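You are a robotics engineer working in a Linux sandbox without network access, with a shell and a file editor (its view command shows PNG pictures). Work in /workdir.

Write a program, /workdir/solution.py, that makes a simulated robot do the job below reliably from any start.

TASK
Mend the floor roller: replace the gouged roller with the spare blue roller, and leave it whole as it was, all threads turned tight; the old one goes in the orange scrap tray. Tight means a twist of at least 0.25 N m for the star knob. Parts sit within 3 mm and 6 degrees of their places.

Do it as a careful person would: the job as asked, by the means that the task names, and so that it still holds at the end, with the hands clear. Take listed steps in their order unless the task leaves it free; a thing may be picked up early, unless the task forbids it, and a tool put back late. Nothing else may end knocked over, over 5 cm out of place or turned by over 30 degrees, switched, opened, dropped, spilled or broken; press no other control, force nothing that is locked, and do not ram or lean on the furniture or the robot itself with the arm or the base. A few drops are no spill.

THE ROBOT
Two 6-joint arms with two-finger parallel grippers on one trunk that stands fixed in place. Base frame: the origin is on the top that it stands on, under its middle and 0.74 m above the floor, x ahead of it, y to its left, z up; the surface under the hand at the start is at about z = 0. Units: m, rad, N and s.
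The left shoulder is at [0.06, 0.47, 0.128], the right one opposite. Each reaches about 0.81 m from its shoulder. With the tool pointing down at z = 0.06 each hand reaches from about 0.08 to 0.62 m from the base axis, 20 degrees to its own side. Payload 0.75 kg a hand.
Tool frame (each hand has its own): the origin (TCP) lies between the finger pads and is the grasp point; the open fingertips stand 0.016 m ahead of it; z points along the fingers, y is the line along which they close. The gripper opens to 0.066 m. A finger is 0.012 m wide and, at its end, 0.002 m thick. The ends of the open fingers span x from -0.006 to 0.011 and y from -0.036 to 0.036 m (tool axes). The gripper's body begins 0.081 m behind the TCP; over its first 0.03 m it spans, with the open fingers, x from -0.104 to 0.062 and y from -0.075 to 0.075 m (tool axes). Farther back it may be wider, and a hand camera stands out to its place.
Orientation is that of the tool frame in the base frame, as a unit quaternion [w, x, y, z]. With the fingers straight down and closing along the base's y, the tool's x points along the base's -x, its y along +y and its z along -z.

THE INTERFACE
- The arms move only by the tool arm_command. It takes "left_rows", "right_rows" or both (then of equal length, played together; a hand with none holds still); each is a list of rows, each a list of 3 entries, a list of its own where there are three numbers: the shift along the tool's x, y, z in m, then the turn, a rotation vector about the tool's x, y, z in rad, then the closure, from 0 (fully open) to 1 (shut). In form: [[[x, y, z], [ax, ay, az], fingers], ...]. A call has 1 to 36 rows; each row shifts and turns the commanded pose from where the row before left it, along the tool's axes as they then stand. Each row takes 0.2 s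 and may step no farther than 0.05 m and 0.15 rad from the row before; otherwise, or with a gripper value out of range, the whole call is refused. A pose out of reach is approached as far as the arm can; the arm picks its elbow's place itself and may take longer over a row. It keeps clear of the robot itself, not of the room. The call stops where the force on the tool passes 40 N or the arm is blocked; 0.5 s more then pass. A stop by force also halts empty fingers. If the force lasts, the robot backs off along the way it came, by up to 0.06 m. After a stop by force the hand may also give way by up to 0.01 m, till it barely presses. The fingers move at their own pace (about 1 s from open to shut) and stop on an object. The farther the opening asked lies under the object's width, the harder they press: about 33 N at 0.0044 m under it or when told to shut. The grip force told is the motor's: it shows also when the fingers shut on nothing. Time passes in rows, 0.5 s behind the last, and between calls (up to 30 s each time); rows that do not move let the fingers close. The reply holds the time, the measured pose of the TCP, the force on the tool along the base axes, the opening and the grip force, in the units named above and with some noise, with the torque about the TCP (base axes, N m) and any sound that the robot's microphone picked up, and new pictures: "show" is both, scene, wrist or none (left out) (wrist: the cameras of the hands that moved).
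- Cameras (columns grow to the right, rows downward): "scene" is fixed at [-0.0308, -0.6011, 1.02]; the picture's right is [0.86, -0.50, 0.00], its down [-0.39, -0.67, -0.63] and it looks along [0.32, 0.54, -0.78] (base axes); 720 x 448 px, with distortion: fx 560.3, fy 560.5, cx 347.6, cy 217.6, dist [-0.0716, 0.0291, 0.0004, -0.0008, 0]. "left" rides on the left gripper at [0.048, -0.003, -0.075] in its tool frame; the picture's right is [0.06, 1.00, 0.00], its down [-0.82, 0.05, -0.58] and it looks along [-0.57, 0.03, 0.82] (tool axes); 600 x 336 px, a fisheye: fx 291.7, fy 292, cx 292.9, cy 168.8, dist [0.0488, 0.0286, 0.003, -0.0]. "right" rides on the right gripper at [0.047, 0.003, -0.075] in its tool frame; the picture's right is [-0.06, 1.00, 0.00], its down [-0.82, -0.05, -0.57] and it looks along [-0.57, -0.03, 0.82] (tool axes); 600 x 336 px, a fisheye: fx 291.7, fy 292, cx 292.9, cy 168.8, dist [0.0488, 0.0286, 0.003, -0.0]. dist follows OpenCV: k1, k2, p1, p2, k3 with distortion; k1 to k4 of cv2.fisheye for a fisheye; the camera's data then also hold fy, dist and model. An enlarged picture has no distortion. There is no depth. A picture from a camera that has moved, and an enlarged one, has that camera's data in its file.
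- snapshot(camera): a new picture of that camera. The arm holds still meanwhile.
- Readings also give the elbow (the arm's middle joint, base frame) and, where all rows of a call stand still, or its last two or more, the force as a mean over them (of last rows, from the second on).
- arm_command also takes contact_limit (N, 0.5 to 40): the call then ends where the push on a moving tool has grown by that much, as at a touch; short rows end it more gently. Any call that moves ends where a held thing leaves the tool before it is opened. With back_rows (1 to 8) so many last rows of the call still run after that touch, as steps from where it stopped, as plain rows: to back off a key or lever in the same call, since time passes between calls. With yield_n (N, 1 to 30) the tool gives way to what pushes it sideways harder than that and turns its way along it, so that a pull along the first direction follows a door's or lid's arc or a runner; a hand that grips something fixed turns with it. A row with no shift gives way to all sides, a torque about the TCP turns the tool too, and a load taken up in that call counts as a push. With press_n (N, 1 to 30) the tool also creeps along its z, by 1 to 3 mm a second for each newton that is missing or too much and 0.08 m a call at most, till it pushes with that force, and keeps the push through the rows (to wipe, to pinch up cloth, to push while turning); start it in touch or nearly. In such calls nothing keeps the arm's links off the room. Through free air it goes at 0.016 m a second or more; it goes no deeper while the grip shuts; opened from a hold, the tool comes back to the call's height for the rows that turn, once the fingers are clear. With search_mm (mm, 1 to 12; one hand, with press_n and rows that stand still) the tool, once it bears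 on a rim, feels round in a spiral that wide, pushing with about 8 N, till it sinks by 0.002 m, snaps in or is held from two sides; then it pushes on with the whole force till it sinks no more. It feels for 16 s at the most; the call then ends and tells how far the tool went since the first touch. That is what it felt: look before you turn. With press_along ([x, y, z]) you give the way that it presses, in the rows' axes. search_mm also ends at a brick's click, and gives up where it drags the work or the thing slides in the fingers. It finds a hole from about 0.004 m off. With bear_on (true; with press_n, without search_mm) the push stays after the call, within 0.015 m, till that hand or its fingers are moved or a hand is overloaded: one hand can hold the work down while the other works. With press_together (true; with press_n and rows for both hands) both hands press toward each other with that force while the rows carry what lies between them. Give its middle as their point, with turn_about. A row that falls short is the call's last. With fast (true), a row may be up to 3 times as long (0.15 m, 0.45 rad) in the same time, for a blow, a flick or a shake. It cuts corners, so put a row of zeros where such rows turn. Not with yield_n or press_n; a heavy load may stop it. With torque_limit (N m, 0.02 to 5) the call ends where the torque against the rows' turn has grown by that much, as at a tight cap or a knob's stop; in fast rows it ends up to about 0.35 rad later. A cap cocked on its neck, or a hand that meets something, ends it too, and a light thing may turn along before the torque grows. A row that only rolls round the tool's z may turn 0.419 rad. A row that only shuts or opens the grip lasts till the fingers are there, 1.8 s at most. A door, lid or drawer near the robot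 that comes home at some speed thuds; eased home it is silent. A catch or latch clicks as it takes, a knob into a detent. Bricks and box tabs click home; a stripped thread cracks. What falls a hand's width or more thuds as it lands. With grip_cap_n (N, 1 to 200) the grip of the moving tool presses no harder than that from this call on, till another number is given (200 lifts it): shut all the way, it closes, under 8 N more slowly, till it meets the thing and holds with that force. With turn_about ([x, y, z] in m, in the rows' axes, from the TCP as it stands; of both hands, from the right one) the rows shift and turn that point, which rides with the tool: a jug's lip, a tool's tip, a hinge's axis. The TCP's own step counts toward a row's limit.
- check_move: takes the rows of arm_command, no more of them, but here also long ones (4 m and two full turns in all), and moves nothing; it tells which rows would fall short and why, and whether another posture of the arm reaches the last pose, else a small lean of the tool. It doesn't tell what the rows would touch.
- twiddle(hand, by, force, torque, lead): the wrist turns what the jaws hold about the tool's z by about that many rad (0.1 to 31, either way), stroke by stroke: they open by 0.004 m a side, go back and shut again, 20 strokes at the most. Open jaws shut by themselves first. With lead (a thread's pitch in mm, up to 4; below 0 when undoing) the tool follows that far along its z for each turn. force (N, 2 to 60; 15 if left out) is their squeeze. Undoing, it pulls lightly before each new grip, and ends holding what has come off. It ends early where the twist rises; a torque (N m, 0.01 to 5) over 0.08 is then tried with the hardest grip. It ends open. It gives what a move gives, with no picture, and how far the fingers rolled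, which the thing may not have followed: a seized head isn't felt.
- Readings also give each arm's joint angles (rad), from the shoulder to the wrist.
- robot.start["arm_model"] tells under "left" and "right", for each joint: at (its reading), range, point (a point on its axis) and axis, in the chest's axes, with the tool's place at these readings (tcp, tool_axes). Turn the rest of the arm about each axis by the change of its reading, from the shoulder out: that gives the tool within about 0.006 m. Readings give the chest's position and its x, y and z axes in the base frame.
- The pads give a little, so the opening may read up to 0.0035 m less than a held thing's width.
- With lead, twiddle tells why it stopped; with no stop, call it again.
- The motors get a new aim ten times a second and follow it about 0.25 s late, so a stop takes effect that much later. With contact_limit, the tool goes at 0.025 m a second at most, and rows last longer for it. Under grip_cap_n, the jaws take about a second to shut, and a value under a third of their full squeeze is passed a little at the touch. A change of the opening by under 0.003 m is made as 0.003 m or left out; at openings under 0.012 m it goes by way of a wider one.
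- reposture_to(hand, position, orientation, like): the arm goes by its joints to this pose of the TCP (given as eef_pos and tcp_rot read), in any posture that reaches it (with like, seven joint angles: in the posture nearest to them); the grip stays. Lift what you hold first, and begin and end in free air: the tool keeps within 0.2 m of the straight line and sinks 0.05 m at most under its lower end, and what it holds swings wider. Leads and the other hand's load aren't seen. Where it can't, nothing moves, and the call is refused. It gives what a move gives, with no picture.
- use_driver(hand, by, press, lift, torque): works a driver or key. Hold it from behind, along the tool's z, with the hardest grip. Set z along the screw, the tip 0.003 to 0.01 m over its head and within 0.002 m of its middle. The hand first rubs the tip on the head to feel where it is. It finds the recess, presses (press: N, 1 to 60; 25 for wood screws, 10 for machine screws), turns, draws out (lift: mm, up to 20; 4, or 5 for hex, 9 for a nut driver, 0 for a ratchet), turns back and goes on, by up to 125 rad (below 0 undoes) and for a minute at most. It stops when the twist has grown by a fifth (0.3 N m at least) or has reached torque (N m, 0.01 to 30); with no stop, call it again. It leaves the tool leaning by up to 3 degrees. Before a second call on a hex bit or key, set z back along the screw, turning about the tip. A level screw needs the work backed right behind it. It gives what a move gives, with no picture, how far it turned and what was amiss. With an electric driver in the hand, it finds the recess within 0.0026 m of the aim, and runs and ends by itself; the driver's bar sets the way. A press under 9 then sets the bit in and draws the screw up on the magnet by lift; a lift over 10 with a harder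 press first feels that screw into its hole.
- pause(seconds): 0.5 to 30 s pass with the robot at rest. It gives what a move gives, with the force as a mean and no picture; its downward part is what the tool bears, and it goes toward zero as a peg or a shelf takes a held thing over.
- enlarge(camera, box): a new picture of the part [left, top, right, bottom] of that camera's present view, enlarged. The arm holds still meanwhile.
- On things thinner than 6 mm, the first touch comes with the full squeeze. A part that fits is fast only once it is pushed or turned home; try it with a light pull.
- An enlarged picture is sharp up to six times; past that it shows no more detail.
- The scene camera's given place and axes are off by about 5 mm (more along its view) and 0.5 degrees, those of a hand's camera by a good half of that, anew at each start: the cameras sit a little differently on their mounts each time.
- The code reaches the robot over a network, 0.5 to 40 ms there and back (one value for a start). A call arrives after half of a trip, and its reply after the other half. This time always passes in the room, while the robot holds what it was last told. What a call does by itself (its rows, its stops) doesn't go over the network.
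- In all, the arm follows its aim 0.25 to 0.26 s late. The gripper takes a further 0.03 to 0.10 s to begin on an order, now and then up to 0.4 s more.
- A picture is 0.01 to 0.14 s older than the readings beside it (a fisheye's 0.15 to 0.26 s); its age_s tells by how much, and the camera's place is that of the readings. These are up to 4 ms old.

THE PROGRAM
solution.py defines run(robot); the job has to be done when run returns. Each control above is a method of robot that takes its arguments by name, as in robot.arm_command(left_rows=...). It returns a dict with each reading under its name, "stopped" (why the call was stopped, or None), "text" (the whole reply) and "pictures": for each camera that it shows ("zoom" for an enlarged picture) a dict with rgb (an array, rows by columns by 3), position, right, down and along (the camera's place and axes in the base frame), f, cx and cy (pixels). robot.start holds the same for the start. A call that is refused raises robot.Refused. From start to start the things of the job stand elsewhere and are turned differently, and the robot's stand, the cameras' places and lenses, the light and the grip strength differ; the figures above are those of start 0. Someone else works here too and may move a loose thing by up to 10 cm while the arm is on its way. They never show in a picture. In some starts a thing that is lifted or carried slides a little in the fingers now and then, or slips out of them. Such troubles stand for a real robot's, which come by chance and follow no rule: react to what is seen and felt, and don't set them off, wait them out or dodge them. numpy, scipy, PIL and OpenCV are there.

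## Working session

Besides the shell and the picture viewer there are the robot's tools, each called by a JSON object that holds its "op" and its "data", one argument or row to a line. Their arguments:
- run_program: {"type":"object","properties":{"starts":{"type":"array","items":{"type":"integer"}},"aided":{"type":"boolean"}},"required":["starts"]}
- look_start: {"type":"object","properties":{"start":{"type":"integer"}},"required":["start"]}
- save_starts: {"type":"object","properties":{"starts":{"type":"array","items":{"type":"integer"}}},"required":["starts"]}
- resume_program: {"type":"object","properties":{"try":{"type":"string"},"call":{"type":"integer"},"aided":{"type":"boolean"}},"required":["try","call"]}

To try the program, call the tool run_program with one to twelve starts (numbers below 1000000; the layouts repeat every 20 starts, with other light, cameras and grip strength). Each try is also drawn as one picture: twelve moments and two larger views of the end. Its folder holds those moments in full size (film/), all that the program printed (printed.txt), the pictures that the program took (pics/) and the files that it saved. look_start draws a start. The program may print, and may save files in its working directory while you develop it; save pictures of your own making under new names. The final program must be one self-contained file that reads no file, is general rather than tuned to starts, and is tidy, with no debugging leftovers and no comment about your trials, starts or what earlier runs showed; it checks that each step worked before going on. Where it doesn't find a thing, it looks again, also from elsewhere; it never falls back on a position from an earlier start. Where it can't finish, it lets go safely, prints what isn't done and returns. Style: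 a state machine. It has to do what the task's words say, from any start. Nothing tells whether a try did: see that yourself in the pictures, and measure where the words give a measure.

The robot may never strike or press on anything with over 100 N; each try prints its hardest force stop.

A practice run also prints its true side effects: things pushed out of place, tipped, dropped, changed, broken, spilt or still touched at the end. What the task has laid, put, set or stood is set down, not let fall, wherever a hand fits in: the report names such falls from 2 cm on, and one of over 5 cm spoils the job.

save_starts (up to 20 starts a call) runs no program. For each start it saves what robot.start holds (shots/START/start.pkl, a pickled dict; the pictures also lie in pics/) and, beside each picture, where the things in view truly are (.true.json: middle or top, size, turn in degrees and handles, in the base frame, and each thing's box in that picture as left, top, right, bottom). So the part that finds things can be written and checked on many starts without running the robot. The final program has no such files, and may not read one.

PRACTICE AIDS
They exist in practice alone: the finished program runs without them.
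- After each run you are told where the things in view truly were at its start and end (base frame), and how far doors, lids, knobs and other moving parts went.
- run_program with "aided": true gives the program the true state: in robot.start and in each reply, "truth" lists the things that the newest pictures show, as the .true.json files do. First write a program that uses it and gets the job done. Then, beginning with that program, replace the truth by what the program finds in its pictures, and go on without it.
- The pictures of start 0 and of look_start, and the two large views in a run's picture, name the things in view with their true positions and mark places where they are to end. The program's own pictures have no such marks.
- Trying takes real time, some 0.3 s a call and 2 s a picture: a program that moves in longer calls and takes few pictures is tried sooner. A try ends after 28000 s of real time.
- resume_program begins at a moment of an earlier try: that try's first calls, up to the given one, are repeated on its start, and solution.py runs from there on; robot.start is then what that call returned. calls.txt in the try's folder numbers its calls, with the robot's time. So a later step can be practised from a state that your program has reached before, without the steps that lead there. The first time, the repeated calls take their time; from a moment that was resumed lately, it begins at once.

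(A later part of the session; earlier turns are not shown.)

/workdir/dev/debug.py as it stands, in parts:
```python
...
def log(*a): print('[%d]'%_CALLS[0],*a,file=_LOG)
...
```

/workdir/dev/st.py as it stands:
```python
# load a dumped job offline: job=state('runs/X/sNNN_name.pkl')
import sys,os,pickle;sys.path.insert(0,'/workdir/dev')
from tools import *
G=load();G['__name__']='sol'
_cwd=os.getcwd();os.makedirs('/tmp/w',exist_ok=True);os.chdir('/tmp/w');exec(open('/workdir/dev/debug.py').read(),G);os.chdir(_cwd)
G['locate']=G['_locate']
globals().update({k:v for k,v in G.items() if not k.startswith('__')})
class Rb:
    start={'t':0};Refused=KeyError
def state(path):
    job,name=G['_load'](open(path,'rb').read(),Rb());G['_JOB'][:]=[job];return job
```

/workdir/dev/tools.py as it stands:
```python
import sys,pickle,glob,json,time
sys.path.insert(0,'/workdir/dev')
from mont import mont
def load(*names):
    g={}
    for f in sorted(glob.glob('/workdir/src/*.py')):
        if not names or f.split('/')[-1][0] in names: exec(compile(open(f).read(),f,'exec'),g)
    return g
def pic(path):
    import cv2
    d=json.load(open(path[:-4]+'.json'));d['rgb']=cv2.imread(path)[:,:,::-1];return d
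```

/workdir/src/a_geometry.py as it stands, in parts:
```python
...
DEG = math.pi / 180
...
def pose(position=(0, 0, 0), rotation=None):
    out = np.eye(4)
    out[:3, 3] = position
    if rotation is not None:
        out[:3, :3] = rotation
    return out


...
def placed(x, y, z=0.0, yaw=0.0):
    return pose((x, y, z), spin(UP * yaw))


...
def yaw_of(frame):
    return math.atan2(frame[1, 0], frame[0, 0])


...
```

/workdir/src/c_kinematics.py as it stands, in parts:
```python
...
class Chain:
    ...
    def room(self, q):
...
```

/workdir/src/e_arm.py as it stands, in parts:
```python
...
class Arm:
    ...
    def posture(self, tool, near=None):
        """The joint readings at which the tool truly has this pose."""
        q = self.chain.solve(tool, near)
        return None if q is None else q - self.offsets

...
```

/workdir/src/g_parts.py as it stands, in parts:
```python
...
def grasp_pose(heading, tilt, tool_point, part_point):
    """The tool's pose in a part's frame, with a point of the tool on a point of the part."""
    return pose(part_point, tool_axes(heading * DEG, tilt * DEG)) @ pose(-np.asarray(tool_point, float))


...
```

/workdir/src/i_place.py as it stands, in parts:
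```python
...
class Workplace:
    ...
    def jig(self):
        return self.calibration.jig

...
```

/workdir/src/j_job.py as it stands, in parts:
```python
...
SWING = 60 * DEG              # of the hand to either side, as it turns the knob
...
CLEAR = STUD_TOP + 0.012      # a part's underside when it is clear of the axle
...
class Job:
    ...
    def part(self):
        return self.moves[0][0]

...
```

```bash
cd /workdir && cat src/c_kinematics.py && cat src/e_arm.py
```

```text
# ---------------------------------------------------------------- the arm's joints

class Chain:
    """An arm's six joints: base turn, shoulder, elbow, forearm roll, wrist bend, hand roll."""

    def __init__(self, start, name):
        model = start['arm_model'][name]
        point = np.array(model['point']) + start['chest position']
        self.side = 1 if point[1, 1] > 0 else -1
        self.shoulder = point[1]
        self.limits = np.array(model['range'])[[0, 1, 3, 4, 5, 6]]
        self.upper = float(np.linalg.norm(point[3] - point[1]))
        self.fore = float(np.linalg.norm(point[5] - point[3]))
        self.hand = float(np.linalg.norm(np.array(model['tcp']) + start['chest position'] - point[5]))
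        self.crook = math.acos((point[3, 2] - point[1, 2]) / self.upper) * self._leaning(point, model) - model['at'][1]

    @staticmethod
    def _leaning(point, model):
        return np.sign(np.cross(model['axis'][1], UP) @ (point[3] - point[1]))

    def frames(self, q):
        """Tool pose, and a point on and the direction of each joint's axis."""
        def about_y(a):
            return np.array([[math.cos(a), 0, math.sin(a)], [0, 1, 0], [-math.sin(a), 0, math.cos(a)]])

        def about_z(a):
            return np.array([[math.cos(a), -math.sin(a), 0], [math.sin(a), math.cos(a), 0], [0, 0, 1]])

        turn = about_z(-self.side * q[0])
        elbow = self.shoulder + self.upper * (turn @ about_y(q[1] + self.crook))[:, 2]
        forearm = turn @ about_y(q[1] + q[2]) @ about_z(-self.side * q[3])
        wrist = elbow + self.fore * forearm[:, 2]
        tool = forearm @ about_y(q[4]) @ about_z(-self.side * q[5])
        points = np.array([self.shoulder, self.shoulder, elbow, wrist, wrist, wrist])
        axes = np.array([-self.side * UP, turn[:, 1], turn[:, 1], -self.side * forearm[:, 2], forearm[:, 1],
                         -self.side * tool[:, 2]])
        return pose(wrist + self.hand * tool[:, 2], tool), points, axes

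    def forward(self, q):
        return self.frames(q)[0]

    def jacobian(self, q):
        """Twist of the tool, in its own axes, by each joint."""
        tool, points, axes = self.frames(q)
        return np.vstack([(np.cross(axes, tool[:3, 3] - points) @ tool[:3, :3]).T, (axes @ tool[:3, :3]).T])

    def solve(self, tool, near=None):
        """Joint angles with the elbow up and the wrist bent forward; None where the pose is too far off."""
        way = tool[:3, 3] - self.hand * tool[:3, 2] - self.shoulder
        span = np.linalg.norm(way)
        if not 0.05 < span < self.upper + self.fore:
            return None
        base = -self.side * math.atan2(way[1], way[0])
        lift = math.acos((self.upper ** 2 + span ** 2 - self.fore ** 2) / (2 * self.upper * span))
        bend = math.pi - math.acos((self.upper ** 2 + self.fore ** 2 - span ** 2) / (2 * self.upper * self.fore))
        q = np.array([base, math.acos(way[2] / span) - lift - self.crook, bend + self.crook, 0, 0, 0])
        rest = self.forward(q)[:3, :3].T @ tool[:3, :3]
        q[3] = -self.side * math.atan2(rest[1, 2], rest[0, 2])
        q[4] = math.acos(np.clip(rest[2, 2], -1, 1))
        q[5] = -self.side * math.atan2(rest[2, 1], -rest[2, 0])
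        if near is not None:
            q[3::2] = near[3::2] + wrap(q[3::2] - near[3::2])
        return q

    def room(self, q):
        """How far (rad) a posture is from the joints' ends and from a nearly straight elbow or wrist."""
        return min((q - self.limits[:, 0]).min(), (self.limits[:, 1] - q).min(), q[2] - self.crook - 0.25, q[4] - 0.1)


# ---------------------------------------------------------------- an arm

OPEN = 0.066


class Setback(Exception):
    """A step did not work out; the job is taken up again from a fresh look."""


def tool_axes(heading, tilt):
    """The tool leaning by `tilt` from straight down toward `heading`, with its camera on the upper side."""
    z = np.array([math.sin(tilt) * math.cos(heading), math.sin(tilt) * math.sin(heading), -math.cos(tilt)])
    y = np.array([math.sin(heading), -math.cos(heading), 0.0])
    return np.column_stack([np.cross(y, z), y, z])


def line(a, b, step, turn=0.1, about=(0, 0, 0)):
    """Poses from a (left out) to b, along which the tool's point `about` goes straight."""
    begin, end = carry(a, about), carry(b, about)
    twist = spin_vector(a[:3, :3].T @ b[:3, :3])
    count = max(1, math.ceil(max(np.linalg.norm(end - begin) / step, np.linalg.norm(twist) / turn)))
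    return [pose(begin + (end - begin) * s, a[:3, :3] @ spin(twist * s)) @ pose(-np.asarray(about, float))
            for s in np.arange(1, count + 1) / count]


class Friction:
    """The lead that each joint's aim needs, against the joint's sag and past its friction. Both grow with the
    weight that the joint bears; a Kalman filter for each joint refines the figures."""

    # For each joint, in mrad: sag, sag by the arm's lever, sag by a roller's lever, friction, friction by the lever.
    USUAL = np.array([[0.0, 0, 0, 2.6, 0], [1.1, -50, -4, 2.6, 30], [1.9, -36, -8, 1.5, 22],
                      [0.0, -41, -15, 2.6, 0], [0.0, -16, -20, 3.4, 0], [0.0, 0, 0, 2.9, 0]])
    DOUBT = np.array([1.5, 5, 4, 1.0, 4])
    SCATTER = (2.5, 3.0, 4.5, 4.0, 4.0, 5.0)
    SHARES = np.array([[0, 0, 0], [0.25, 0.55, 0.2], [0, 0.75, 0.25], [0, 0, 1], [0, 0, 1], [0, 0, 0]])

    def __init__(self, chain):
        self.chain = chain
        self.figures = self.USUAL.copy()
        self.covariance = np.tile(np.diag(self.DOUBT ** 2), (6, 1, 1))

    def terms(self, q, way, laden):
        tool, points, axes = self.chain.frames(q)
        weights = np.array([points[2], points[3], tool[:3, 3]])
        levers = np.cross(weights - points[:, None], axes[:, None]) @ UP
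        lever = np.sum(levers * self.SHARES, axis=1)
        return np.column_stack([np.ones(6), lever, laden * levers[:, 2], way, way * np.abs(lever)])

    def lead(self, q, way, laden):
        return np.sum(self.terms(q, np.broadcast_to(way, 6), laden) * self.figures, axis=1) * 1e-3

    def learn(self, q, way, laden, lead):
        surprises = np.clip((lead - self.lead(q, way, laden)) * 1e3, -10, 10)
        for joint, terms in enumerate(self.terms(q, way, laden)):
            if way[joint]:
                covariance = self.covariance[joint]
                covariance[0, 0] += 0.2
                gain = covariance @ terms / (terms @ covariance @ terms + self.SCATTER[joint] ** 2)
                self.figures[joint] += gain * surprises[joint]
                covariance -= np.outer(gain, terms @ covariance)


class Arm:
    """Drives one arm to true poses, allowing for the errors of its readings and for the friction of its joints.

    `errors` holds the joints' zero errors, their passing play, and a twist of the camera on its mount."""

    PLAY = np.array([0.08, 0.1, 0.1, 0.2, 0.15, 0.2]) * DEG

    def __init__(self, robot, name):
        self.robot, self.name = robot, name
        self.chain = Chain(robot.start, name)
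        self.take(robot.start)
        self.command = self.read.copy()
        self.aim = self.q.copy()
        self.friction, self.way, self.in_step = Friction(self.chain), np.zeros(6), False
        self.width = OPEN
        self.load, self.hold = None, None
        self.lens = View(robot.start['pictures'][name])
        self.told_mount = inverse(self.read) @ self.lens.told
        self.errors = np.zeros(18)
        self.seen_at = self.q.copy()

    def take(self, reply):
        w, x, y, z = reply[self.name + '_tcp_rot']
        self.read = pose(reply[self.name + '_eef_pos'], Rotation.from_quat([x, y, z, w]).as_matrix())
        q = np.array(reply[self.name + '_joint angles'])[[0, 1, 3, 4, 5, 6]]
        weight = np.array([10.0, 10, 10, 1, 1, 1])
        slopes = self.chain.jacobian(q) * weight[:, None]
        miss = difference(self.chain.forward(q), self.read) * weight
        self.q = q + np.linalg.solve(slopes.T @ slopes + np.eye(6), slopes.T @ miss)
        self.opening = reply[self.name + '_opening']
        self.squeeze = reply[self.name + '_gripper_force']
        self.force = np.array(reply[self.name + '_contact_force'])
        self.moment = np.array(reply[self.name + '_moment'])
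        self.reply = reply

    @property
    def offsets(self):
        return self.errors[:6] + self.errors[6:12]

    @property
    def tool(self):
        return self.chain.forward(self.q + self.offsets)

    @property
    def mount(self):
        return self.told_mount @ nudge(self.errors[12:])

    @property
    def camera(self):
        return self.tool @ self.mount

    @property
    def laden(self):
        return bool(self.load) and self.load.kind.shape is ROLLER

    def posture(self, tool, near=None):
        """The joint readings at which the tool truly has this pose."""
        q = self.chain.solve(tool, near)
        return None if q is None else q - self.offsets

    def play(self, aims, rest=0, **options):
        """Sends joint aims as rows, where a number in their place sets the fingers' opening."""
        rows, still = [], [0.0, 0.0, 0.0]
        for aim in aims:
            if np.isscalar(aim):
                self.width = float(np.clip(aim, 0, OPEN))
                rows.append([still, still, 1 - self.width / OPEN])
                continue
            for target in line(self.command, self.chain.forward(aim), 0.045, 0.4 if options.get('fast') else 0.145):
                step = difference(self.command, target).round(4)
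                rows.append([step[:3].tolist(), step[3:].tolist(), 1 - self.width / OPEN])
                self.command = self.command @ nudge(step)
            self.aim = aim
        rows += [[still, still, 1 - self.width / OPEN]] * rest
        self.in_step &= not options.get('fast')
        for first in range(0, len(rows), 36):
            self.take(self.robot.arm_command(**{self.name + '_rows': rows[first:first + 36]}, **options))
            if self.reply['stopped'] or 'out of reach' in self.reply['text']:
                self.aim, self.command, self.in_step = self.q.copy(), self.read.copy(), False
                return self.reply['stopped'] or 'out of reach'
        return None

    def reposture(self, q):
        """Goes to a posture by the robot's own means, which leaves the commanded pose exactly known."""
        aim = q + self.friction.lead(q, 0, self.laden)
        command = self.chain.forward(aim)
        x, y, z, w = Rotation.from_matrix(command[:3, :3]).as_quat()
        self.take(self.robot.reposture_to(hand=self.name, position=command[:3, 3].tolist(), orientation=[w, x, y, z],
                                          like=np.insert(aim, 2, 0).tolist()))
        self.in_step = not self.reply['stopped']
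        self.aim, self.command = (aim, command) if self.in_step else (self.q.copy(), self.read.copy())

    def get_in_step(self):
        """Stops and fast rows leave the commanded pose unsure; this settles it anew where the arm stands."""
        with contextlib.suppress(self.robot.Refused):
            self.reposture(self.q)

    def drive(self, postures, rest=0, **options):
        """Goes through postures, with each joint's aim ahead of it by the lead that overcomes its friction."""
        aims, last, lead = [], self.q, self.aim - self.q
        self.way = np.zeros(6)
        for q in postures:
            if not np.isscalar(q):
                going = np.abs(q - last) > 0.0006
                self.way = np.where(going, np.sign(q - last), self.way)
                last = np.where(going, q, last)
                back, forth = (self.friction.lead(last, way, self.laden) for way in (-1, 1))
                lead = np.where(going, np.where(self.way > 0, forth, back), np.clip(lead, back, forth))
            aims.append(q if np.isscalar(q) else last + lead)
        return self.play(aims, rest, **options)

    def postures(self, poses):
        """Postures for tool poses; finger openings among them are passed on."""
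        out, last = [], self.q
        for item in poses:
            if not np.isscalar(item):
                item = last = self.posture(item, last)
                if last is None or self.chain.room(last) < 0.02:
                    raise Setback('a pose is out of the %s arm\'s reach' % self.name)
            out.append(item)
        return out

    def follow(self, postures, rest=0, free=True, **options):
        """Drives through postures where nothing should stop the arm; in `free` air, it learns the joints' friction."""
        stopped = self.drive(postures, rest, **options)
        if stopped:
            raise Setback('the %s arm was stopped: %s' % (self.name, stopped))
        if free and self.in_step:
            self.friction.learn(self.q, self.way, self.laden, self.aim - self.q)

    def move(self, target, step=0.02, turn=0.1, rest=0, free=True, **options):
        """Moves the tool straight to a pose."""
        self.follow(self.postures(line(self.tool, target, step, turn)), rest, free, **options)

    def settle(self, target, within=1.1 * MM, point=(0, 0, 0), tries=3, free=True):
        """Corrects the pose in small steps until the tool's `point` is where the target has it."""
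        for _ in range(tries):
            miss = difference(self.tool @ pose(point), target @ pose(point))
            askew = np.linalg.norm(miss[3:]) > 0.6 * DEG
            if np.linalg.norm(miss[:3]) < within and not askew:
                break
            slopes = adjoint(pose(-np.asarray(point, float))) @ self.chain.jacobian(self.q + self.offsets)
            weight = np.array([1, 1, 1, 0.1, 0.1, 0.1])
            best = None
            for joints in ([0, 1, 2, 3, 4, 5],) if askew else ([0], [1], [2], [0, 1], [0, 2], [1, 2], [0, 1, 2]):
                weight[3:] = 0.1 if askew else 0.0
                step = np.zeros(6)
                rows = slopes[:, joints] * weight[:, None]
                step[joints] = np.linalg.solve(rows.T @ rows + 1e-5 * np.eye(len(joints)), rows.T @ (miss * weight))
                cost = np.linalg.norm((miss - slopes @ step) * weight) + 0.15 * MM * len(joints)
                if best is None or cost < best[0]:
                    best = cost, step
            self.follow([self.q + best[1]], free=free)

    def grip(self, width, **options):
        """Sets the fingers' opening."""
        self.play([width], **options)


# ---------------------------------------------------------------- what is known of arms and jig

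class Calibration:
    """A Kalman filter over both arms' errors and the jig's place (x, y, z, yaw)."""

    ZERO_ERRORS = np.array([1.0, 0.6, 0.7, 2.5, 2.0, 2.0]) * DEG

    def __init__(self, arms):
        self.arms = arms
        self.place = np.zeros(4)
        arm = np.concatenate([self.ZERO_ERRORS, Arm.PLAY, [2.2 * MM] * 3, [0.2 * DEG] * 3])
        self.covariance = np.diag(np.concatenate([arm, arm, [0.02, 0.02, 1 * MM, 5 * DEG]]) ** 2)

    @property
    def jig(self):
        return placed(*self.place)

    def state(self):
        return np.concatenate([arm.errors for arm in self.arms] + [self.place])

    def adopt(self, state):
        self.arms[0].errors, self.arms[1].errors, self.place = np.split(state.copy(), [18, 36])

    def age(self, arm):
        """The joints' play changes as the arm moves."""
        keep = math.exp(-0.05 - np.linalg.norm(arm.q - arm.seen_at) / 0.6)
        part = np.arange(6, 12) + 18 * self.arms.index(arm)
        arm.errors[6:12] *= keep
        self.covariance[part] *= keep
        self.covariance[:, part] *= keep
        self.covariance[part, part] += (1 - keep ** 2) * Arm.PLAY ** 2
        arm.seen_at = arm.q.copy()

    def slopes(self, predict):
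        """A predicted frame, and its twist by each number of the state."""
        state, frame, out = self.state(), predict(), np.zeros((6, 40))
        for index in range(40):
            self.adopt(state + 1e-6 * (np.arange(40) == index))
            out[:, index] = difference(frame, predict()) / 1e-6
        self.adopt(state)
        return frame, out

    def expect(self, predict):
        frame, slopes = self.slopes(predict)
        return frame, slopes @ self.covariance @ slopes.T

    def update(self, arm, predict, fit, floor):
        """Takes a fit in; where that belies what was known, the arm's joints are doubted anew."""
        noise = np.linalg.inv(fit.information + np.eye(6)) + floor
        before, joints = self.state(), np.arange(6) + 18 * self.arms.index(arm)
        frame, slopes = self.slopes(predict)
        surprise = difference(frame, fit.frame)
        for share in (0.03, 0.1, 0.3, 1):
            if surprise @ np.linalg.solve(slopes @ self.covariance @ slopes.T + noise, surprise) > 40:
                self.covariance[joints, joints] += (share * self.ZERO_ERRORS) ** 2
        for _ in range(3):
            frame, slopes = self.slopes(predict)
            gain = self.covariance @ slopes.T @ np.linalg.inv(slopes @ self.covariance @ slopes.T + noise)
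            self.adopt(before + gain @ (difference(frame, fit.frame) + slopes @ (self.state() - before)))
        self.covariance -= gain @ slopes @ self.covariance
        self.covariance = (self.covariance + self.covariance.T) / 2
```

```bash
cd /workdir && cat > /tmp/a.py <<'E'
from st import *
job=state('/workdir/runs/020_start4/s031_plan.pkl');site=job.site;part=job.part
print(part.frame)
for arm in site.arms:
    g=part.kind.grasps[0]
    print(arm.chain.limits.T, arm.chain.crook,arm.chain.upper,arm.chain.fore,arm.chain.hand)
    for t in part.kind.turns:
        fr=part.frame@t
        steps=[np.eye(4),placed(0,0,part.kind.standoff)]+[placed(0,0,CLEAR-part.seat,y) for y in (-SWING,SWING)]
        qs=[arm.posture(site.jig@fr@s@g) for s in steps]
        print(arm.name,'%.0f'%(yaw_of(fr)/DEG),[None if q is None else ('%.2f'%arm.chain.room(q),q.round(2)[2:]) for q in qs])
E
PYTHONPATH=$PYTHONPATH:dev python3 /tmp/a.py 2>&1 | sed 's/array//g' | cut -c1-200
```

```text
[[1.    0.    0.    0.   ]
 [0.    1.    0.    0.   ]
 [0.    0.    1.    0.219]
 [0.    0.    0.    1.   ]]
[[-3.0543 -1.8151  0.0349 -3.0543 -1.8326 -3.0543]
 [ 3.0543  1.2217  3.1067  3.0543  2.1991  3.0543]] 0.19597380903965564 0.30589704150252905 0.30003913078130323 0.199715748002004
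left 0 [('0.18', ([ 0.63, -0.28,  1.77,  1.12])), None, ('0.34', ([ 0.79, -0.04,  1.6 ,  0.05])), None]
left 60 [None, None, ('-0.09', ([ 0.36, -0.29,  1.94,  1.07])), None]
left 120 [None, None, None, None]
left 180 [None, None, None, ('0.01', ([ 0.46,  0.21,  1.87, -1.  ]))]
left -120 [('0.23', ([ 0.68,  0.2 ,  1.73, -1.03])), None, None, ('0.34', ([ 0.79, -0.04,  1.6 ,  0.05]))]
left -60 [('0.47', ([ 0.92, -0.04,  1.5 ,  0.05])), ('0.18', ([ 0.62, -0.04,  1.71,  0.05])), ('0.01', ([ 0.46,  0.21,  1.87, -1.  ])), ('-0.09', ([ 0.36, -0.29,  1.94,  1.07]))]
[[-3.0543 -1.8151  0.0349 -3.0543 -1.8326 -3.0543]
 [ 3.0543  1.2217  3.1067  3.0543  2.1991  3.0543]] 0.1958643529964833 0.3058693838879596 0.3000157662523755 0.1997182765797863
right 0 [('0.14', ([ 0.59, -0.26,  1.84,  1.11])), None, None, ('0.32', ([ 0.77, -0.03,  1.65,  0.05]))]
right 60 [('0.45', ([ 0.9 , -0.03,  1.55,  0.05])), ('0.15', ([ 0.59, -0.03,  1.77,  0.04])), None, ('-0.02', ([ 0.42,  0.23,  1.93, -1.  ]))]
right 120 [('0.21', ([ 0.66,  0.22,  1.78, -1.03])), None, ('0.32', ([ 0.77, -0.03,  1.65,  0.05])), None]
right 180 [None, None, ('-0.02', ([ 0.42,  0.23,  1.93, -1.  ])), None]
right -120 [None, None, None, None]
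right -60 [None, None, None, None]
```

```bash
cd /workdir && cat > /tmp/a.py <<'E'
from st import *
job=state('/workdir/runs/020_start4/s031_plan.pkl');site=job.site;part=job.part
for arm in site.arms: arm.errors*=0
for xy in [(.3,0),(.3,.05),(.25,0),(.3,.1),(.15,0),(.2,.1)]:
  out=[]
  for tilt in (15,20,25,30):
    g=grasp_pose(180,-tilt,(0,0,0),(0,0,0.0225))
    res=[]
    for y0 in range(0,60,10):
      best=-1
      for arm in site.arms:
        for t in part.kind.turns:
          fr=placed(*xy,0.219,y0*DEG)@t
          steps=[np.eye(4),placed(0,0,part.kind.standoff)]+[placed(0,0,CLEAR-part.seat,y) for y in (-SWING,SWING)]
          qs=[arm.posture(fr@s@g) for s in steps]
          best=max(best,min(-1 if q is None else arm.chain.room(q) for q in qs))
      res.append(best)
    out.append('%d: %.2f..%.2f'%(tilt,min(res),res[0]))
  print(xy,out)
E
PYTHONPATH=$PYTHONPATH:dev python3 /tmp/a.py 2>&1 | sed 's/array//g' | cut -c1-200; diff <(grep -h "def room" -A3 src_bak_017/c_kinematics.py) <(grep -h "def room" -A3 src/c_kinematics.py)
```

```text
(0.3, 0) ['15: -1.00..-0.09', '20: -1.00..0.11', '25: -1.00..0.24', '30: -1.00..0.34']
(0.3, 0.05) ['15: 0.25..0.48', '20: 0.26..0.55', '25: 0.28..0.61', '30: 0.29..0.67']
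(0.25, 0) ['15: 0.01..0.20', '20: 0.08..0.29', '25: 0.15..0.37', '30: 0.20..0.44']
(0.3, 0.1) ['15: 0.41..0.56', '20: 0.42..0.61', '25: 0.42..0.65', '30: 0.42..0.69']
(0.15, 0) ['15: 0.37..0.37', '20: 0.40..0.40', '25: 0.42..0.42', '30: 0.45..0.45']
(0.2, 0.1) ['15: 0.47..0.58', '20: 0.46..0.60', '25: 0.45..0.63', '30: 0.44..0.65']
2,3c2,3
<         """How far (rad) a posture is from the joints' ends and from a straight elbow or wrist."""
<         return min((q - self.limits[:, 0]).min(), (self.limits[:, 1] - q).min(), q[2] - self.crook, q[4] - 0.1)
---
>         """How far (rad) a posture is from the joints' ends and from a nearly straight elbow or wrist."""
>         return min((q - self.limits[:, 0]).min(), (self.limits[:, 1] - q).min(), q[2] - self.crook - 0.25, q[4] - 0.1)
```

```bash
cd /workdir && for f in runs/01[3-9]_*/log.txt runs/020_*/log.txt; do awk -v f=$(basename $(dirname $f)) '/== /{st=$0} /== grasp/{g=$0} /held thing left/ && /reply/{print f, "|", g, "|", st; getline; print "      ", substr($0,1,60), substr($0,index($0,"held"),200)}' $f; done | sed 's/  */ /g' | cut -c1-200
```

```text
013_start44 | [132] == grasp gouged roller -> tray right t 288 cpu 11 | [137] == lift gouged roller -> tray right t 294 cpu 11
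 [138] lift r 15 t 298 [292. 7. 271.] miss [ 0.7 0.6 - held [ 0.7 0.9 220.3] lead [0. 0. 0. 0. 0. 0.] F [ -1. -16. -7.] Mz 0.24 w 0.0 g 18
013_start44 | [213] == grasp outer roller -> axle left t 424 cpu 18 | [219] == bring outer roller -> axle left t 431 cpu 18
 [220] travel l 28 t 434 [191. 220. 286.] miss [-101.5 217 held [-99.2 222.6 236.3] lead [0. 0. 0. 0. 0. 0.] F [-0. -2. 2.] Mz 0.1 w 0.0 g 21
018_start103 | [140] == grasp gouged roller -> tray right t 284 cpu 15 | [143] == lift gouged roller -> tray right t 289 cpu 15
 [144] lift r 15 t 291 [200. 0. 204.] miss [ 1.9 1. - held [ 2.1 1. 156.1] lead [0. 0. 0. 0. 0. 0.] F [-1. -1. -0.] Mz 0.13 t6 -0.04 w 11.7 g 32
018_start107 | [90] == grasp side plate -> table left t 194 cpu 10 | [94] == lift side plate -> table left t 199 cpu 10
 [95] lift l 4 t 201 [316. 45. 260.] miss [ 0.5 -1.9 1.7] held [ 0.6 -2.3 246.6] lead [0. 0. 0. 0. 0. 0.] F [ 2. -8. 4.] Mz 0.17 t6 0.03 w 0.0 g 24
018_start78 | [144] == grasp gouged roller -> tray right t 293 cpu 17 | [147] == lift gouged roller -> tray right t 298 cpu 17
 [148] lift r 15 t 300 [149. 0. 188.] miss [ 0.1 0.2 held [ 0.3 0.7 139.1] lead [0. 0. 0. 0. 0. 0.] F [ 1. 1. -2.] Mz 0.25 t6 0.12 w 11.6 g 31
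018_start94 | [144] == grasp gouged roller -> tray right t 294 cpu 15 | [149] == lift gouged roller -> tray right t 300 cpu 15
 [150] lift r 15 t 302 [244. 100. 208.] miss [ 0.1 -0.4 - held [ 0.1 -0.7 160.1] lead [0. 0. 0. 0. 0. 0.] F [ 0. -1. -3.] Mz 0.19 t6 0.02 w 11.7 g 32
018_start96 | [147] == grasp gouged roller -> tray right t 310 cpu 15 | [152] == lift gouged roller -> tray right t 316 cpu 15
 [153] lift r 15 t 318 [244. 103. 187.] miss [ 2.5 1.2 held [ 2.7 1.4 140.4] lead [0. 0. 0. 0. 0. 0.] F [ 0. 0. -2.] Mz 0.19 t6 0.02 w 11.7 g 33
020_start11 | [95] == grasp side plate -> table left t 212 cpu 18 | [99] == recover side plate -> table left t 217 cpu 18
 [100] recover l 5 t 218 [265. 3. 261.] miss [ -0. -0.1 [100] recover l 5 t 218 [265. 3. 261.] miss [ -0. -0.1 -39.7] [-0. 0. 0.] lead [0. 0. 0. 0. 0. 0.] F [ 1. 2. -1.] Mz -0.07 t6 0.06 w 0.0 g 18
020_start11 | [229] == grasp spare roller -> table left t 458 cpu 35 | [233] == bring spare roller -> table left t 464 cpu 35
 [235] travel l 28 t 468 [247. 174. 140.] miss [105.4 -54.1 held [-43.1 197.4 119.6] lead [0. 0. 0. 0. 0. 0.] F [ 0. 0. -0.] Mz -0.03 t6 -0.01 w 0.0 g 26
020_start6 | [111] == grasp outer roller -> table left t 225 cpu 20 | [115] == bring outer roller -> table left t 232 cpu 20
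 [117] travel l 23 t 238 [258. 305. 167.] miss [ 0.6 -0.5 7 held [ 19.1 256.7 119.9] lead [0. 0. 0. 0. 0. 0.] F [-1. 3. 0.] Mz -0.04 t6 -0.00 w 0.0 g 25
```

```bash
cd /workdir && cat > dev/drops.sh <<'E'
#!/bin/bash
# drops.sh run : the story of each drop
for d in /workdir/runs/$1; do echo "#### $(basename $d)"; grep -E "TRUTH|stray at|!!|== (check|search|search_axle) |take \[" $d/log.txt | sed "s/'name': //; s/'centre': //; s/'size'[^]]*\],//; s/stopped in row//; s/the commanded pose.*//; s/(the readings.*//; s/Setback//; s/ cpu.*//; s/  */ /g" | awk '/!!/{on=1} on{k=$0; sub(/^\[[0-9]*\]/,"",k); if(k!=last) print; last=k} /== check/{on=0}' | cut -c1-${W:-150}; done
E
chmod +x dev/drops.sh; dev/drops.sh "020_start[13]"; dev/drops.sh 020_start6
```

```text
#### 020_start1
[82] !! ('the left arm was stopped: injected drop at row 9 of 22')
[83] TRUTH {'star knob', [0.24, 0.256, 0.014], 'yaw': -97.0, 'tilt': 0, 'foot_top_z': [0.0, 0.028]}
[83] == search star knob -> table left t 177
[84] TRUTH {'star knob', [0.24, 0.256, 0.014], 'yaw': -97.0, 'tilt': 0, 'foot_top_z': [0.0, 0.028]}
[90] stray at [0.24 0.255] True [ 0.2412 0.2557 -0.0011] -6 tipped 0.0
[90] == check star knob -> table left t 186
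[100] !! ('the left arm was stopped: injected drop at row 18 of 24')
[101] TRUTH {'side plate bar', [0.088, 0.19, 0.004], 'yaw': 121.0, 'tilt': 180, 'foot_top_z': [0.0, 0.008]}
[101] == search side plate -> table left t 214
[102] TRUTH {'side plate bar', [0.088, 0.19, 0.004], 'yaw': 121.0, 'tilt': 180, 'foot_top_z': [0.0, 0.008]}
[108] stray at [0.095 0.195] True [ 0.0735 0.1817 -0.0006] 32 tipped 0.0
[108] == check side plate -> table left t 220
[136] !! ('the left arm was stopped: injected drop at row 6 of 27')
[137] TRUTH {'nylon spacer', [0.322, 0.183, 0.018], 'yaw': 71.0, 'tilt': 90, 'foot_top_z': [-0.006, 0.042]}
[137] == search spacer -> table left t 274
[138] TRUTH {'nylon spacer', [0.322, 0.183, 0.018], 'yaw': 71.0, 'tilt': 90, 'foot_top_z': [-0.006, 0.042]}
[145] stray at [0.68 0.305] False
[146] TRUTH {'nylon spacer', [0.322, 0.183, 0.018], 'yaw': 71.0, 'tilt': 90, 'foot_top_z': [-0.006, 0.042]}
[148] stray at [0.24 0.28] False
[149] TRUTH {'nylon spacer', [0.322, 0.183, 0.018], 'yaw': 71.0, 'tilt': 90, 'foot_top_z': [-0.006, 0.042]}
[151] stray at [0.64 0. ] False
[152] TRUTH {'nylon spacer', [0.322, 0.183, 0.018], 'yaw': 71.0, 'tilt': 90, 'foot_top_z': [-0.006, 0.042]}
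[154] stray at [0.405 0.38 ] False
[155] TRUTH {'nylon spacer', [0.322, 0.183, 0.018], 'yaw': 71.0, 'tilt': 90, 'foot_top_z': [-0.006, 0.042]}
[169] stray at [0.4 0.26] True [0.4035 0.2503 0.0014] 93 tipped 90
[169] == check spacer -> table left t 337
[177] !! ('the left arm was stopped: 5 (left hand): the force on the tool passed its limit at 58 N 
[178] take [0.4082 0.2542 0.0025] -79 put [0.03 0.105 0. ] -30 left tipped 90
[182] !! ('the left arm was stopped: 5 (left hand): the force on the tool passed its limit at 57 N 
[183] take [0.4099 0.2541 0.0034] -80 put [0.03 0.105 0. ] -30 left tipped 90
[190] !! ('the left arm was stopped: 5 (left hand): the force on the tool passed its limit at 44 N 
[191] take [0.418 0.2537 0.004 ] -75 put [0.03 0.105 0. ] -30 left tipped 90
[198] !! ('the left arm was stopped: 5 (left hand): the force on the tool passed its limit at 45 N 
#### 020_start3
[113] !! ('the left arm was stopped: injected drop at row 15 of 26')
[114] TRUTH {'blue roller', [0.293, 0.074, 0.03], 'yaw': -12.0, 'tilt': 76, 'foot_top_z': [-0.01, 0.071]}
[114] == search outer roller -> table left t 234
[115] TRUTH {'blue roller', [0.293, 0.074, 0.03], 'yaw': -12.0, 'tilt': 76, 'foot_top_z': [-0.01, 0.071]}
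[121] stray at [0.29 0.08] True [0.2952 0.0756 0.0103] 66 tipped 90
[121] == check outer roller -> table left t 240
[153] !! ('the left arm was stopped: injected drop at row 13 of 26')
[154] TRUTH {'nylon spacer', [0.081, 0.069, 0.004], 'yaw': 176.0, 'tilt': 0, 'foot_top_z': [0.0, 0.008]}
[154] == search spacer -> table left t 305
[155] TRUTH {'nylon spacer', [0.081, 0.069, 0.004], 'yaw': 176.0, 'tilt': 0, 'foot_top_z': [0.0, 0.008]}
[161] stray at [0.085 0.07 ] True [0.0873 0.071 0.0042] -0 tipped 0.0
[161] == check spacer -> table left t 315
[253] !! ('the left arm was stopped: injected drop at row 18 of 27')
[254] TRUTH {'blue roller', [0.215, 0.15, 0.024], 'yaw': 176.0, 'tilt': 90, 'foot_top_z': [-0.007, 0.055]}
[254] == search_axle outer roller -> axle left t 462
[255] TRUTH {'blue roller', [0.215, 0.15, 0.024], 'yaw': 176.0, 'tilt': 90, 'foot_top_z': [-0.007, 0.055]}
[257] == search outer roller -> axle left t 464
[258] TRUTH {'blue roller', [0.215, 0.15, 0.024], 'yaw': 176.0, 'tilt': 90, 'foot_top_z': [-0.007, 0.055]}
[264] stray at [ 0.325 -0.295] False
[265] TRUTH {'blue roller', [0.215, 0.15, 0.024], 'yaw': 176.0, 'tilt': 90, 'foot_top_z': [-0.007, 0.055]}
[267] stray at [0.375 0.11 ] False
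[268] TRUTH {'blue roller', [0.215, 0.15, 0.024], 'yaw': 176.0, 'tilt': 90, 'foot_top_z': [-0.007, 0.055]}
[270] stray at [0.29 0.06] False
[271] TRUTH {'blue roller', [0.215, 0.15, 0.024], 'yaw': 176.0, 'tilt': 90, 'foot_top_z': [-0.007, 0.055]}
[285] stray at [0.22 0.16] True [0.2187 0.1543 0.0028] 87 tipped 90
[285] take [0.2187 0.1543 0.0028] 87 put [0.205 0.26 0. ] 30 left tipped 90
[303] == check outer roller -> table left t 544
[375] !! ('the left arm was stopped: injected drop at row 10 of 26')
[376] == search star knob -> axle left t 665
[383] stray at [-0.02 0.19] True [-0.0176 0.1931 -0.0123] 4 tipped 0.0
[383] take [-0.0176 0.1931 -0.0123] -116 put [0. 0. 0.219] -80 left tipped 0.0
[388] !! ('the left arm was stopped: 2 (left hand): the force on the tool passed its limit at 40 N 
[389] take [-0.0165 0.1912 -0.0109] -115 put [0. 0. 0.219] -80 left tipped 0.0
[394] !! ('the left arm was stopped: 2 (left hand): the force on the tool passed its limit at 58 N 
[395] take [-0.0164 0.1913 -0.0108] -115 put [0. 0. 0.219] -80 left tipped 0.0
[402] !! ('the left arm was stopped: 2 (left hand): the force on the tool passed its limit at 45 N 
[403] take [-0.0165 0.191 -0.0108] -115 put [0. 0. 0.219] -80 left tipped 0.0
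[408] !! ('the fingers do not get round the star knob')
#### 020_start6
[81] !! ('the left arm was stopped: injected drop at row 14 of 23')
[82] TRUTH {'star knob', [0.252, 0.191, 0.014], 'yaw': -93.0, 'tilt': 0, 'foot_top_z': [0.0, 0.028]}
[82] == search star knob -> table left t 177
[83] TRUTH {'star knob', [0.252, 0.191, 0.014], 'yaw': -93.0, 'tilt': 0, 'foot_top_z': [0.0, 0.028]}
[89] stray at [0.25 0.195] True [0.2489 0.1934 0.0004] -3 tipped 0.0
[89] == check star knob -> table left t 186
[99] !! ('the left arm was stopped: injected drop at row 18 of 23')
[100] TRUTH {'side plate bar', [0.112, 0.154, 0.004], 'yaw': -91.0, 'tilt': 0, 'foot_top_z': [0.0, 0.008]}
[100] == search side plate -> table left t 214
[101] TRUTH {'side plate bar', [0.112, 0.154, 0.004], 'yaw': -91.0, 'tilt': 0, 'foot_top_z': [0.0, 0.008]}
[107] stray at [0.11 0.16] True [0.0875 0.1554 0.001 ] -1 tipped 0.0
[107] == check side plate -> table left t 219
[117] !! ('the left arm was stopped: 21 (left hand): the held thing left the tool; 
[118] TRUTH {'blue roller', [0.269, 0.306, 0.029], 'yaw': -59.0, 'tilt': 0, 'foot_top_z': [0.0, 0.058]}
[118] == search outer roller -> table left t 240
[119] TRUTH {'blue roller', [0.269, 0.306, 0.029], 'yaw': -59.0, 'tilt': 0, 'foot_top_z': [0.0, 0.058]}
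[125] stray at [0.27 0.31] True [ 0.2647 0.31 -0.0005] -0 tipped 0.0
[125] == check outer roller -> table left t 246
[135] !! ('the left arm was stopped: injected drop at row 10 of 27')
[136] TRUTH {'nylon spacer', [0.084, 0.278, 0.018], 'yaw': 143.0, 'tilt': 90, 'foot_top_z': [0.0, 0.036]}
[136] == search spacer -> table left t 268
[137] TRUTH {'nylon spacer', [0.084, 0.278, 0.018], 'yaw': 143.0, 'tilt': 90, 'foot_top_z': [0.0, 0.036]}
[144] stray at [ 0.285 -0.24 ] True [ 0.2956 -0.2331 0.0021] 0 tipped 90
[147] take [ 0.2956 -0.2331 0.0021] 0 put [ 0.04 -0.165 0. ] 0 right tipped 90
[150] == search spacer -> table right t 304
[151] TRUTH {'nylon spacer', [0.084, 0.278, 0.018], 'yaw': 143.0, 'tilt': 90, 'foot_top_z': [0.0, 0.036]}
[157] stray at [ 0.62 -0.025] False
[158] TRUTH {'nylon spacer', [0.084, 0.278, 0.018], 'yaw': 143.0, 'tilt': 90, 'foot_top_z': [0.0, 0.036]}
[160] stray at [ 0.45 -0.135] True [ 0.404 -0.1734 0.0058] 0 tipped 90
[160] take [ 0.404 -0.1734 0.0058] -180 put [ 0.13 -0.23 0. ] 180 right tipped 90
[164] == search spacer -> table right t 332
[165] TRUTH {'nylon spacer', [0.084, 0.278, 0.018], 'yaw': 143.0, 'tilt': 90, 'foot_top_z': [0.0, 0.036]}
[183] stray at [ 0.3 -0.215] True [ 0.297 -0.2149 -0.0028] 0 tipped 90
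[183] take [ 0.297 -0.2149 -0.0028] 0 put [ 0.04 -0.165 0. ] 0 right tipped 90
[186] == search spacer -> table right t 363
[187] TRUTH {'nylon spacer', [0.084, 0.278, 0.018], 'yaw': 143.0, 'tilt': 90, 'foot_top_z': [0.0, 0.036]}
[193] stray at [ 0.62 -0.025] False
[194] TRUTH {'nylon spacer', [0.084, 0.278, 0.018], 'yaw': 143.0, 'tilt': 90, 'foot_top_z': [0.0, 0.036]}
[196] stray at [ 0.45 -0.135] True [ 0.4035 -0.1714 0.0003] 0 tipped 90
[196] take [ 0.4035 -0.1714 0.0003] -180 put [ 0.13 -0.23 0. ] 180 right tipped 90
[200] == search spacer -> table right t 390
[201] TRUTH {'nylon spacer', [0.084, 0.278, 0.018], 'yaw': 143.0, 'tilt': 90, 'foot_top_z': [0.0, 0.036]}
[219] stray at [ 0.3 -0.21] True [ 0.2967 -0.2039 0.0011] 0 tipped 90
[219] take [ 0.2967 -0.2039 0.0011] 0 put [ 0.04 -0.165 0. ] 0 right tipped 90
[222] == search spacer -> table right t 421
[223] TRUTH {'nylon spacer', [0.084, 0.278, 0.018], 'yaw': 143.0, 'tilt': 90, 'foot_top_z': [0.0, 0.036]}
[229] stray at [ 0.45 -0.135] True [ 0.4047 -0.1719 0.0084] 0 tipped 90
[229] take [ 0.4047 -0.1719 0.0084] -180 put [ 0.13 -0.23 0. ] 180 right tipped 90
[233] == search spacer -> table right t 444
[234] TRUTH {'nylon spacer', [0.084, 0.278, 0.018], 'yaw': 143.0, 'tilt': 90, 'foot_top_z': [0.0, 0.036]}
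[252] stray at [ 0.3 -0.215] True [ 0.2962 -0.1999 0.0009] 0 tipped 90
[252] take [ 0.2962 -0.1999 0.0009] 0 put [ 0.04 -0.165 0. ] 0 right tipped 90
[255] == search spacer -> table right t 475
[256] TRUTH {'nylon spacer', [0.084, 0.278, 0.018], 'yaw': 143.0, 'tilt': 90, 'foot_top_z': [0.0, 0.036]}
[262] stray at [ 0.62 -0.025] False
[263] TRUTH {'nylon spacer', [0.084, 0.278, 0.018], 'yaw': 143.0, 'tilt': 90, 'foot_top_z': [0.0, 0.036]}
[265] stray at [ 0.45 -0.135] True [ 0.4041 -0.1729 0.0038] 0 tipped 90
[265] take [ 0.4041 -0.1729 0.0038] -180 put [ 0.13 -0.23 0. ] 180 right tipped 90
[269] == search spacer -> table right t 502
[270] TRUTH {'nylon spacer', [0.084, 0.278, 0.018], 'yaw': 143.0, 'tilt': 90, 'foot_top_z': [0.0, 0.036]}
[288] stray at [ 0.3 -0.21] True [ 0.2983 -0.1998 -0.0094] 0 tipped 90
[288] take [ 0.2983 -0.1998 -0.0094] 0 put [ 0.04 -0.165 0. ] 0 right tipped 90
[291] == search spacer -> table right t 534
[292] TRUTH {'nylon spacer', [0.084, 0.278, 0.018], 'yaw': 143.0, 'tilt': 90, 'foot_top_z': [0.0, 0.036]}
[298] stray at [ 0.62 -0.025] False
[299] TRUTH {'nylon spacer', [0.084, 0.278, 0.018], 'yaw': 143.0, 'tilt': 90, 'foot_top_z': [0.0, 0.036]}
[301] stray at [ 0.45 -0.135] True [ 0.4038 -0.1695 0.0036] 0 tipped 90
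[301] take [ 0.4038 -0.1695 0.0036] -180 put [ 0.13 -0.23 0. ] 180 right tipped 90
[305] == search spacer -> table right t 561
[306] TRUTH {'nylon spacer', [0.084, 0.278, 0.018], 'yaw': 143.0, 'tilt': 90, 'foot_top_z': [0.0, 0.036]}
[324] stray at [ 0.295 -0.21 ] True [ 0.2963 -0.2157 0.0029] -180 tipped 90
[324] take [ 0.2963 -0.2157 0.0029] 0 put [ 0.04 -0.165 0. ] 0 right tipped 90
[327] == search spacer -> table right t 593
[328] TRUTH {'nylon spacer', [0.084, 0.278, 0.018], 'yaw': 143.0, 'tilt': 90, 'foot_top_z': [0.0, 0.036]}
[334] stray at [ 0.62 -0.025] False
[335] TRUTH {'nylon spacer', [0.084, 0.278, 0.018], 'yaw': 143.0, 'tilt': 90, 'foot_top_z': [0.0, 0.036]}
[337] stray at [ 0.45 -0.135] True [ 0.4037 -0.1694 0.0043] 0 tipped 90
[337] take [ 0.4037 -0.1694 0.0043] -180 put [ 0.13 -0.23 0. ] 180 right tipped 90
[341] == search spacer -> table right t 620
[342] TRUTH {'nylon spacer', [0.084, 0.278, 0.018], 'yaw': 143.0, 'tilt': 90, 'foot_top_z': [0.0, 0.036]}
[360] stray at [ 0.3 -0.205] True [ 0.2965 -0.2 0.0002] 0 tipped 90
[360] take [ 0.2965 -0.2 0.0002] 0 put [ 0.04 -0.165 0. ] 0 right tipped 90
[363] == search spacer -> table right t 652
[364] TRUTH {'nylon spacer', [0.084, 0.278, 0.018], 'yaw': 143.0, 'tilt': 90, 'foot_top_z': [0.0, 0.036]}
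[370] stray at [ 0.62 -0.025] False
[371] TRUTH {'nylon spacer', [0.084, 0.278, 0.018], 'yaw': 143.0, 'tilt': 90, 'foot_top_z': [0.0, 0.036]}
[373] stray at [ 0.45 -0.135] True [ 0.4038 -0.1734 0.0043] 0 tipped 90
[373] take [ 0.4038 -0.1734 0.0043] -180 put [ 0.13 -0.23 0. ] 180 right tipped 90
[377] == search spacer -> table right t 679
[378] TRUTH {'nylon spacer', [0.084, 0.278, 0.018], 'yaw': 143.0, 'tilt': 90, 'foot_top_z': [0.0, 0.036]}
[396] stray at [ 0.295 -0.205] True [ 0.2959 -0.2154 0.0045] -180 tipped 90
[396] take [ 0.2959 -0.2154 0.0045] 0 put [ 0.04 -0.165 0. ] 0 right tipped 90
[399] == search spacer -> table right t 710
[400] TRUTH {'nylon spacer', [0.084, 0.278, 0.018], 'yaw': 143.0, 'tilt': 90, 'foot_top_z': [0.0, 0.036]}
[406] stray at [ 0.62 -0.025] False
[407] TRUTH {'nylon spacer', [0.084, 0.278, 0.018], 'yaw': 143.0, 'tilt': 90, 'foot_top_z': [0.0, 0.036]}
[409] stray at [ 0.45 -0.135] True [ 0.404 -0.1727 0.0044] 0 tipped 90
[409] take [ 0.404 -0.1727 0.0044] -180 put [ 0.13 -0.23 0. ] 180 right tipped 90
[413] == search spacer -> table right t 738
[414] TRUTH {'nylon spacer', [0.084, 0.278, 0.018], 'yaw': 143.0, 'tilt': 90, 'foot_top_z': [0.0, 0.036]}
[432] stray at [ 0.535 -0.685] False
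[433] TRUTH {'nylon spacer', [0.084, 0.278, 0.018], 'yaw': 143.0, 'tilt': 90, 'foot_top_z': [0.0, 0.036]}
[435] stray at [ 0.3 -0.21] True [ 0.2958 -0.1916 0.0023] 180 tipped 90
[435] take [ 0.2958 -0.1916 0.0023] -0 put [ 0.04 -0.165 0. ] 0 right tipped 90
[438] == search spacer -> table right t 784
[439] TRUTH {'nylon spacer', [0.084, 0.278, 0.018], 'yaw': 143.0, 'tilt': 90, 'foot_top_z': [0.0, 0.036]}
[445] stray at [ 0.62 -0.025] False
[446] TRUTH {'nylon spacer', [0.084, 0.278, 0.018], 'yaw': 143.0, 'tilt': 90, 'foot_top_z': [0.0, 0.036]}
[448] stray at [ 0.45 -0.135] True [ 0.4041 -0.1699 0.0044] 1 tipped 90
[448] take [ 0.4041 -0.1699 0.0044] -179 put [ 0.13 -0.23 0. ] 180 right tipped 90
[452] == search spacer -> table right t 812
[453] TRUTH {'nylon spacer', [0.084, 0.278, 0.018], 'yaw': 143.0, 'tilt': 90, 'foot_top_z': [0.0, 0.036]}
[471] stray at [ 0.3 -0.205] True [ 0.2957 -0.2098 0.0037] -180 tipped 90
[471] take [ 0.2957 -0.2098 0.0037] 0 put [ 0.04 -0.165 0. ] 0 right tipped 90
[474] == search spacer -> table right t 844
[475] TRUTH {'nylon spacer', [0.084, 0.278, 0.018], 'yaw': 143.0, 'tilt': 90, 'foot_top_z': [0.0, 0.036]}
[481] stray at [ 0.62 -0.025] False
[482] TRUTH {'nylon spacer', [0.084, 0.278, 0.018], 'yaw': 143.0, 'tilt': 90, 'foot_top_z': [0.0, 0.036]}
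[484] stray at [ 0.45 -0.135] True [ 0.4037 -0.1698 0.0039] 0 tipped 90
[484] take [ 0.4037 -0.1698 0.0039] -180 put [ 0.13 -0.23 0. ] 180 right tipped 90
[488] == search spacer -> table right t 872
[489] TRUTH {'nylon spacer', [0.084, 0.278, 0.018], 'yaw': 143.0, 'tilt': 90, 'foot_top_z': [0.0, 0.036]}
[507] stray at [ 0.54 -0.685] False
[508] TRUTH {'nylon spacer', [0.084, 0.278, 0.018], 'yaw': 143.0, 'tilt': 90, 'foot_top_z': [0.0, 0.036]}
[510] stray at [ 0.3 -0.205] True [ 0.2959 -0.2055 0.0026] -180 tipped 90
[510] take [ 0.2959 -0.2055 0.0026] 0 put [ 0.04 -0.165 0. ] 0 right tipped 90
[516] == search spacer -> table right t 920
[517] TRUTH {'nylon spacer', [0.084, 0.278, 0.018], 'yaw': 143.0, 'tilt': 90, 'foot_top_z': [0.0, 0.036]}
[523] stray at [ 0.62 -0.025] False
[524] TRUTH {'nylon spacer', [0.084, 0.278, 0.018], 'yaw': 143.0, 'tilt': 90, 'foot_top_z': [0.0, 0.036]}
[526] stray at [ 0.45 -0.135] True [ 0.4041 -0.1727 0.0041] 0 tipped 90
[526] take [ 0.4041 -0.1727 0.0041] -180 put [ 0.13 -0.23 0. ] 180 right tipped 90
[530] == search spacer -> table right t 946
[531] TRUTH {'nylon spacer', [0.084, 0.278, 0.018], 'yaw': 143.0, 'tilt': 90, 'foot_top_z': [0.0, 0.036]}
[549] stray at [ 0.3 -0.21] True [ 0.2963 -0.2084 0.0029] 0 tipped 90
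[549] take [ 0.2963 -0.2084 0.0029] 0 put [ 0.04 -0.165 0. ] 0 right tipped 90
[552] == search spacer -> table right t 978
[553] TRUTH {'nylon spacer', [0.084, 0.278, 0.018], 'yaw': 143.0, 'tilt': 90, 'foot_top_z': [0.0, 0.036]}
[559] stray at [ 0.62 -0.025] False
[560] TRUTH {'nylon spacer', [0.084, 0.278, 0.018], 'yaw': 143.0, 'tilt': 90, 'foot_top_z': [0.0, 0.036]}
[562] stray at [ 0.45 -0.135] True [ 0.4041 -0.1721 0.0051] 0 tipped 90
[562] take [ 0.4041 -0.1721 0.0051] -180 put [ 0.13 -0.23 0. ] 180 right tipped 90
[566] == search spacer -> table right t 1005
[567] TRUTH {'nylon spacer', [0.084, 0.278, 0.018], 'yaw': 143.0, 'tilt': 90, 'foot_top_z': [0.0, 0.036]}
[585] stray at [ 0.295 -0.215] True [ 0.2962 -0.2169 0.0037] -180 tipped 90
[585] take [ 0.2962 -0.2169 0.0037] 0 put [ 0.04 -0.165 0. ] 0 right tipped 90
[588] == search spacer -> table right t 1037
[589] TRUTH {'nylon spacer', [0.084, 0.278, 0.018], 'yaw': 143.0, 'tilt': 90, 'foot_top_z': [0.0, 0.036]}
[595] stray at [ 0.62 -0.025] False
[596] TRUTH {'nylon spacer', [0.084, 0.278, 0.018], 'yaw': 143.0, 'tilt': 90, 'foot_top_z': [0.0, 0.036]}
[598] stray at [ 0.45 -0.135] True [ 0.4038 -0.1695 0.0037] 1 tipped 90
[598] take [ 0.4038 -0.1695 0.0037] -179 put [ 0.13 -0.23 0. ] 180 right tipped 90
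[602] == search spacer -> table right t 1064
[603] TRUTH {'nylon spacer', [0.084, 0.278, 0.018], 'yaw': 143.0, 'tilt': 90, 'foot_top_z': [0.0, 0.036]}
[621] stray at [ 0.3 -0.21] True [ 0.297 -0.2155 -0.0007] 0 tipped 90
[621] take [ 0.297 -0.2155 -0.0007] 0 put [ 0.04 -0.165 0. ] 0 right tipped 90
[624] == search spacer -> table right t 1096
[625] TRUTH {'nylon spacer', [0.084, 0.278, 0.018], 'yaw': 143.0, 'tilt': 90, 'foot_top_z': [0.0, 0.036]}
[631] stray at [ 0.62 -0.025] False
[632] TRUTH {'nylon spacer', [0.084, 0.278, 0.018], 'yaw': 143.0, 'tilt': 90, 'foot_top_z': [0.0, 0.036]}
[634] stray at [0.495 0.16 ] True [0.5301 0.178 0.0054] 176 tipped 90
[634] == check spacer -> table right t 1108
[639] !! ('the left arm was stopped: 19 (left hand): the force on the tool passed its limit at 52 N 
[640] take [0.5299 0.1776 0.0063] 176 put [0.17 0.245 0. ] 0 left tipped 90
[642] !! ('the left arm was stopped: 12 (left hand): the force on the tool passed its limit at 45 N 
[643] take [0.5299 0.1776 0.0063] 176 put [0.17 0.245 0. ] 0 left tipped 90
[645] !! ('the left arm was stopped: 12 (left hand): the force on the tool passed its limit at 47 N 
[646] take [0.5299 0.1776 0.0063] 176 put [0.17 0.245 0. ] 0 left tipped 90
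[648] !! ('the left arm was stopped: 12 (left hand): the force on the tool passed its limit at 48 N 
```

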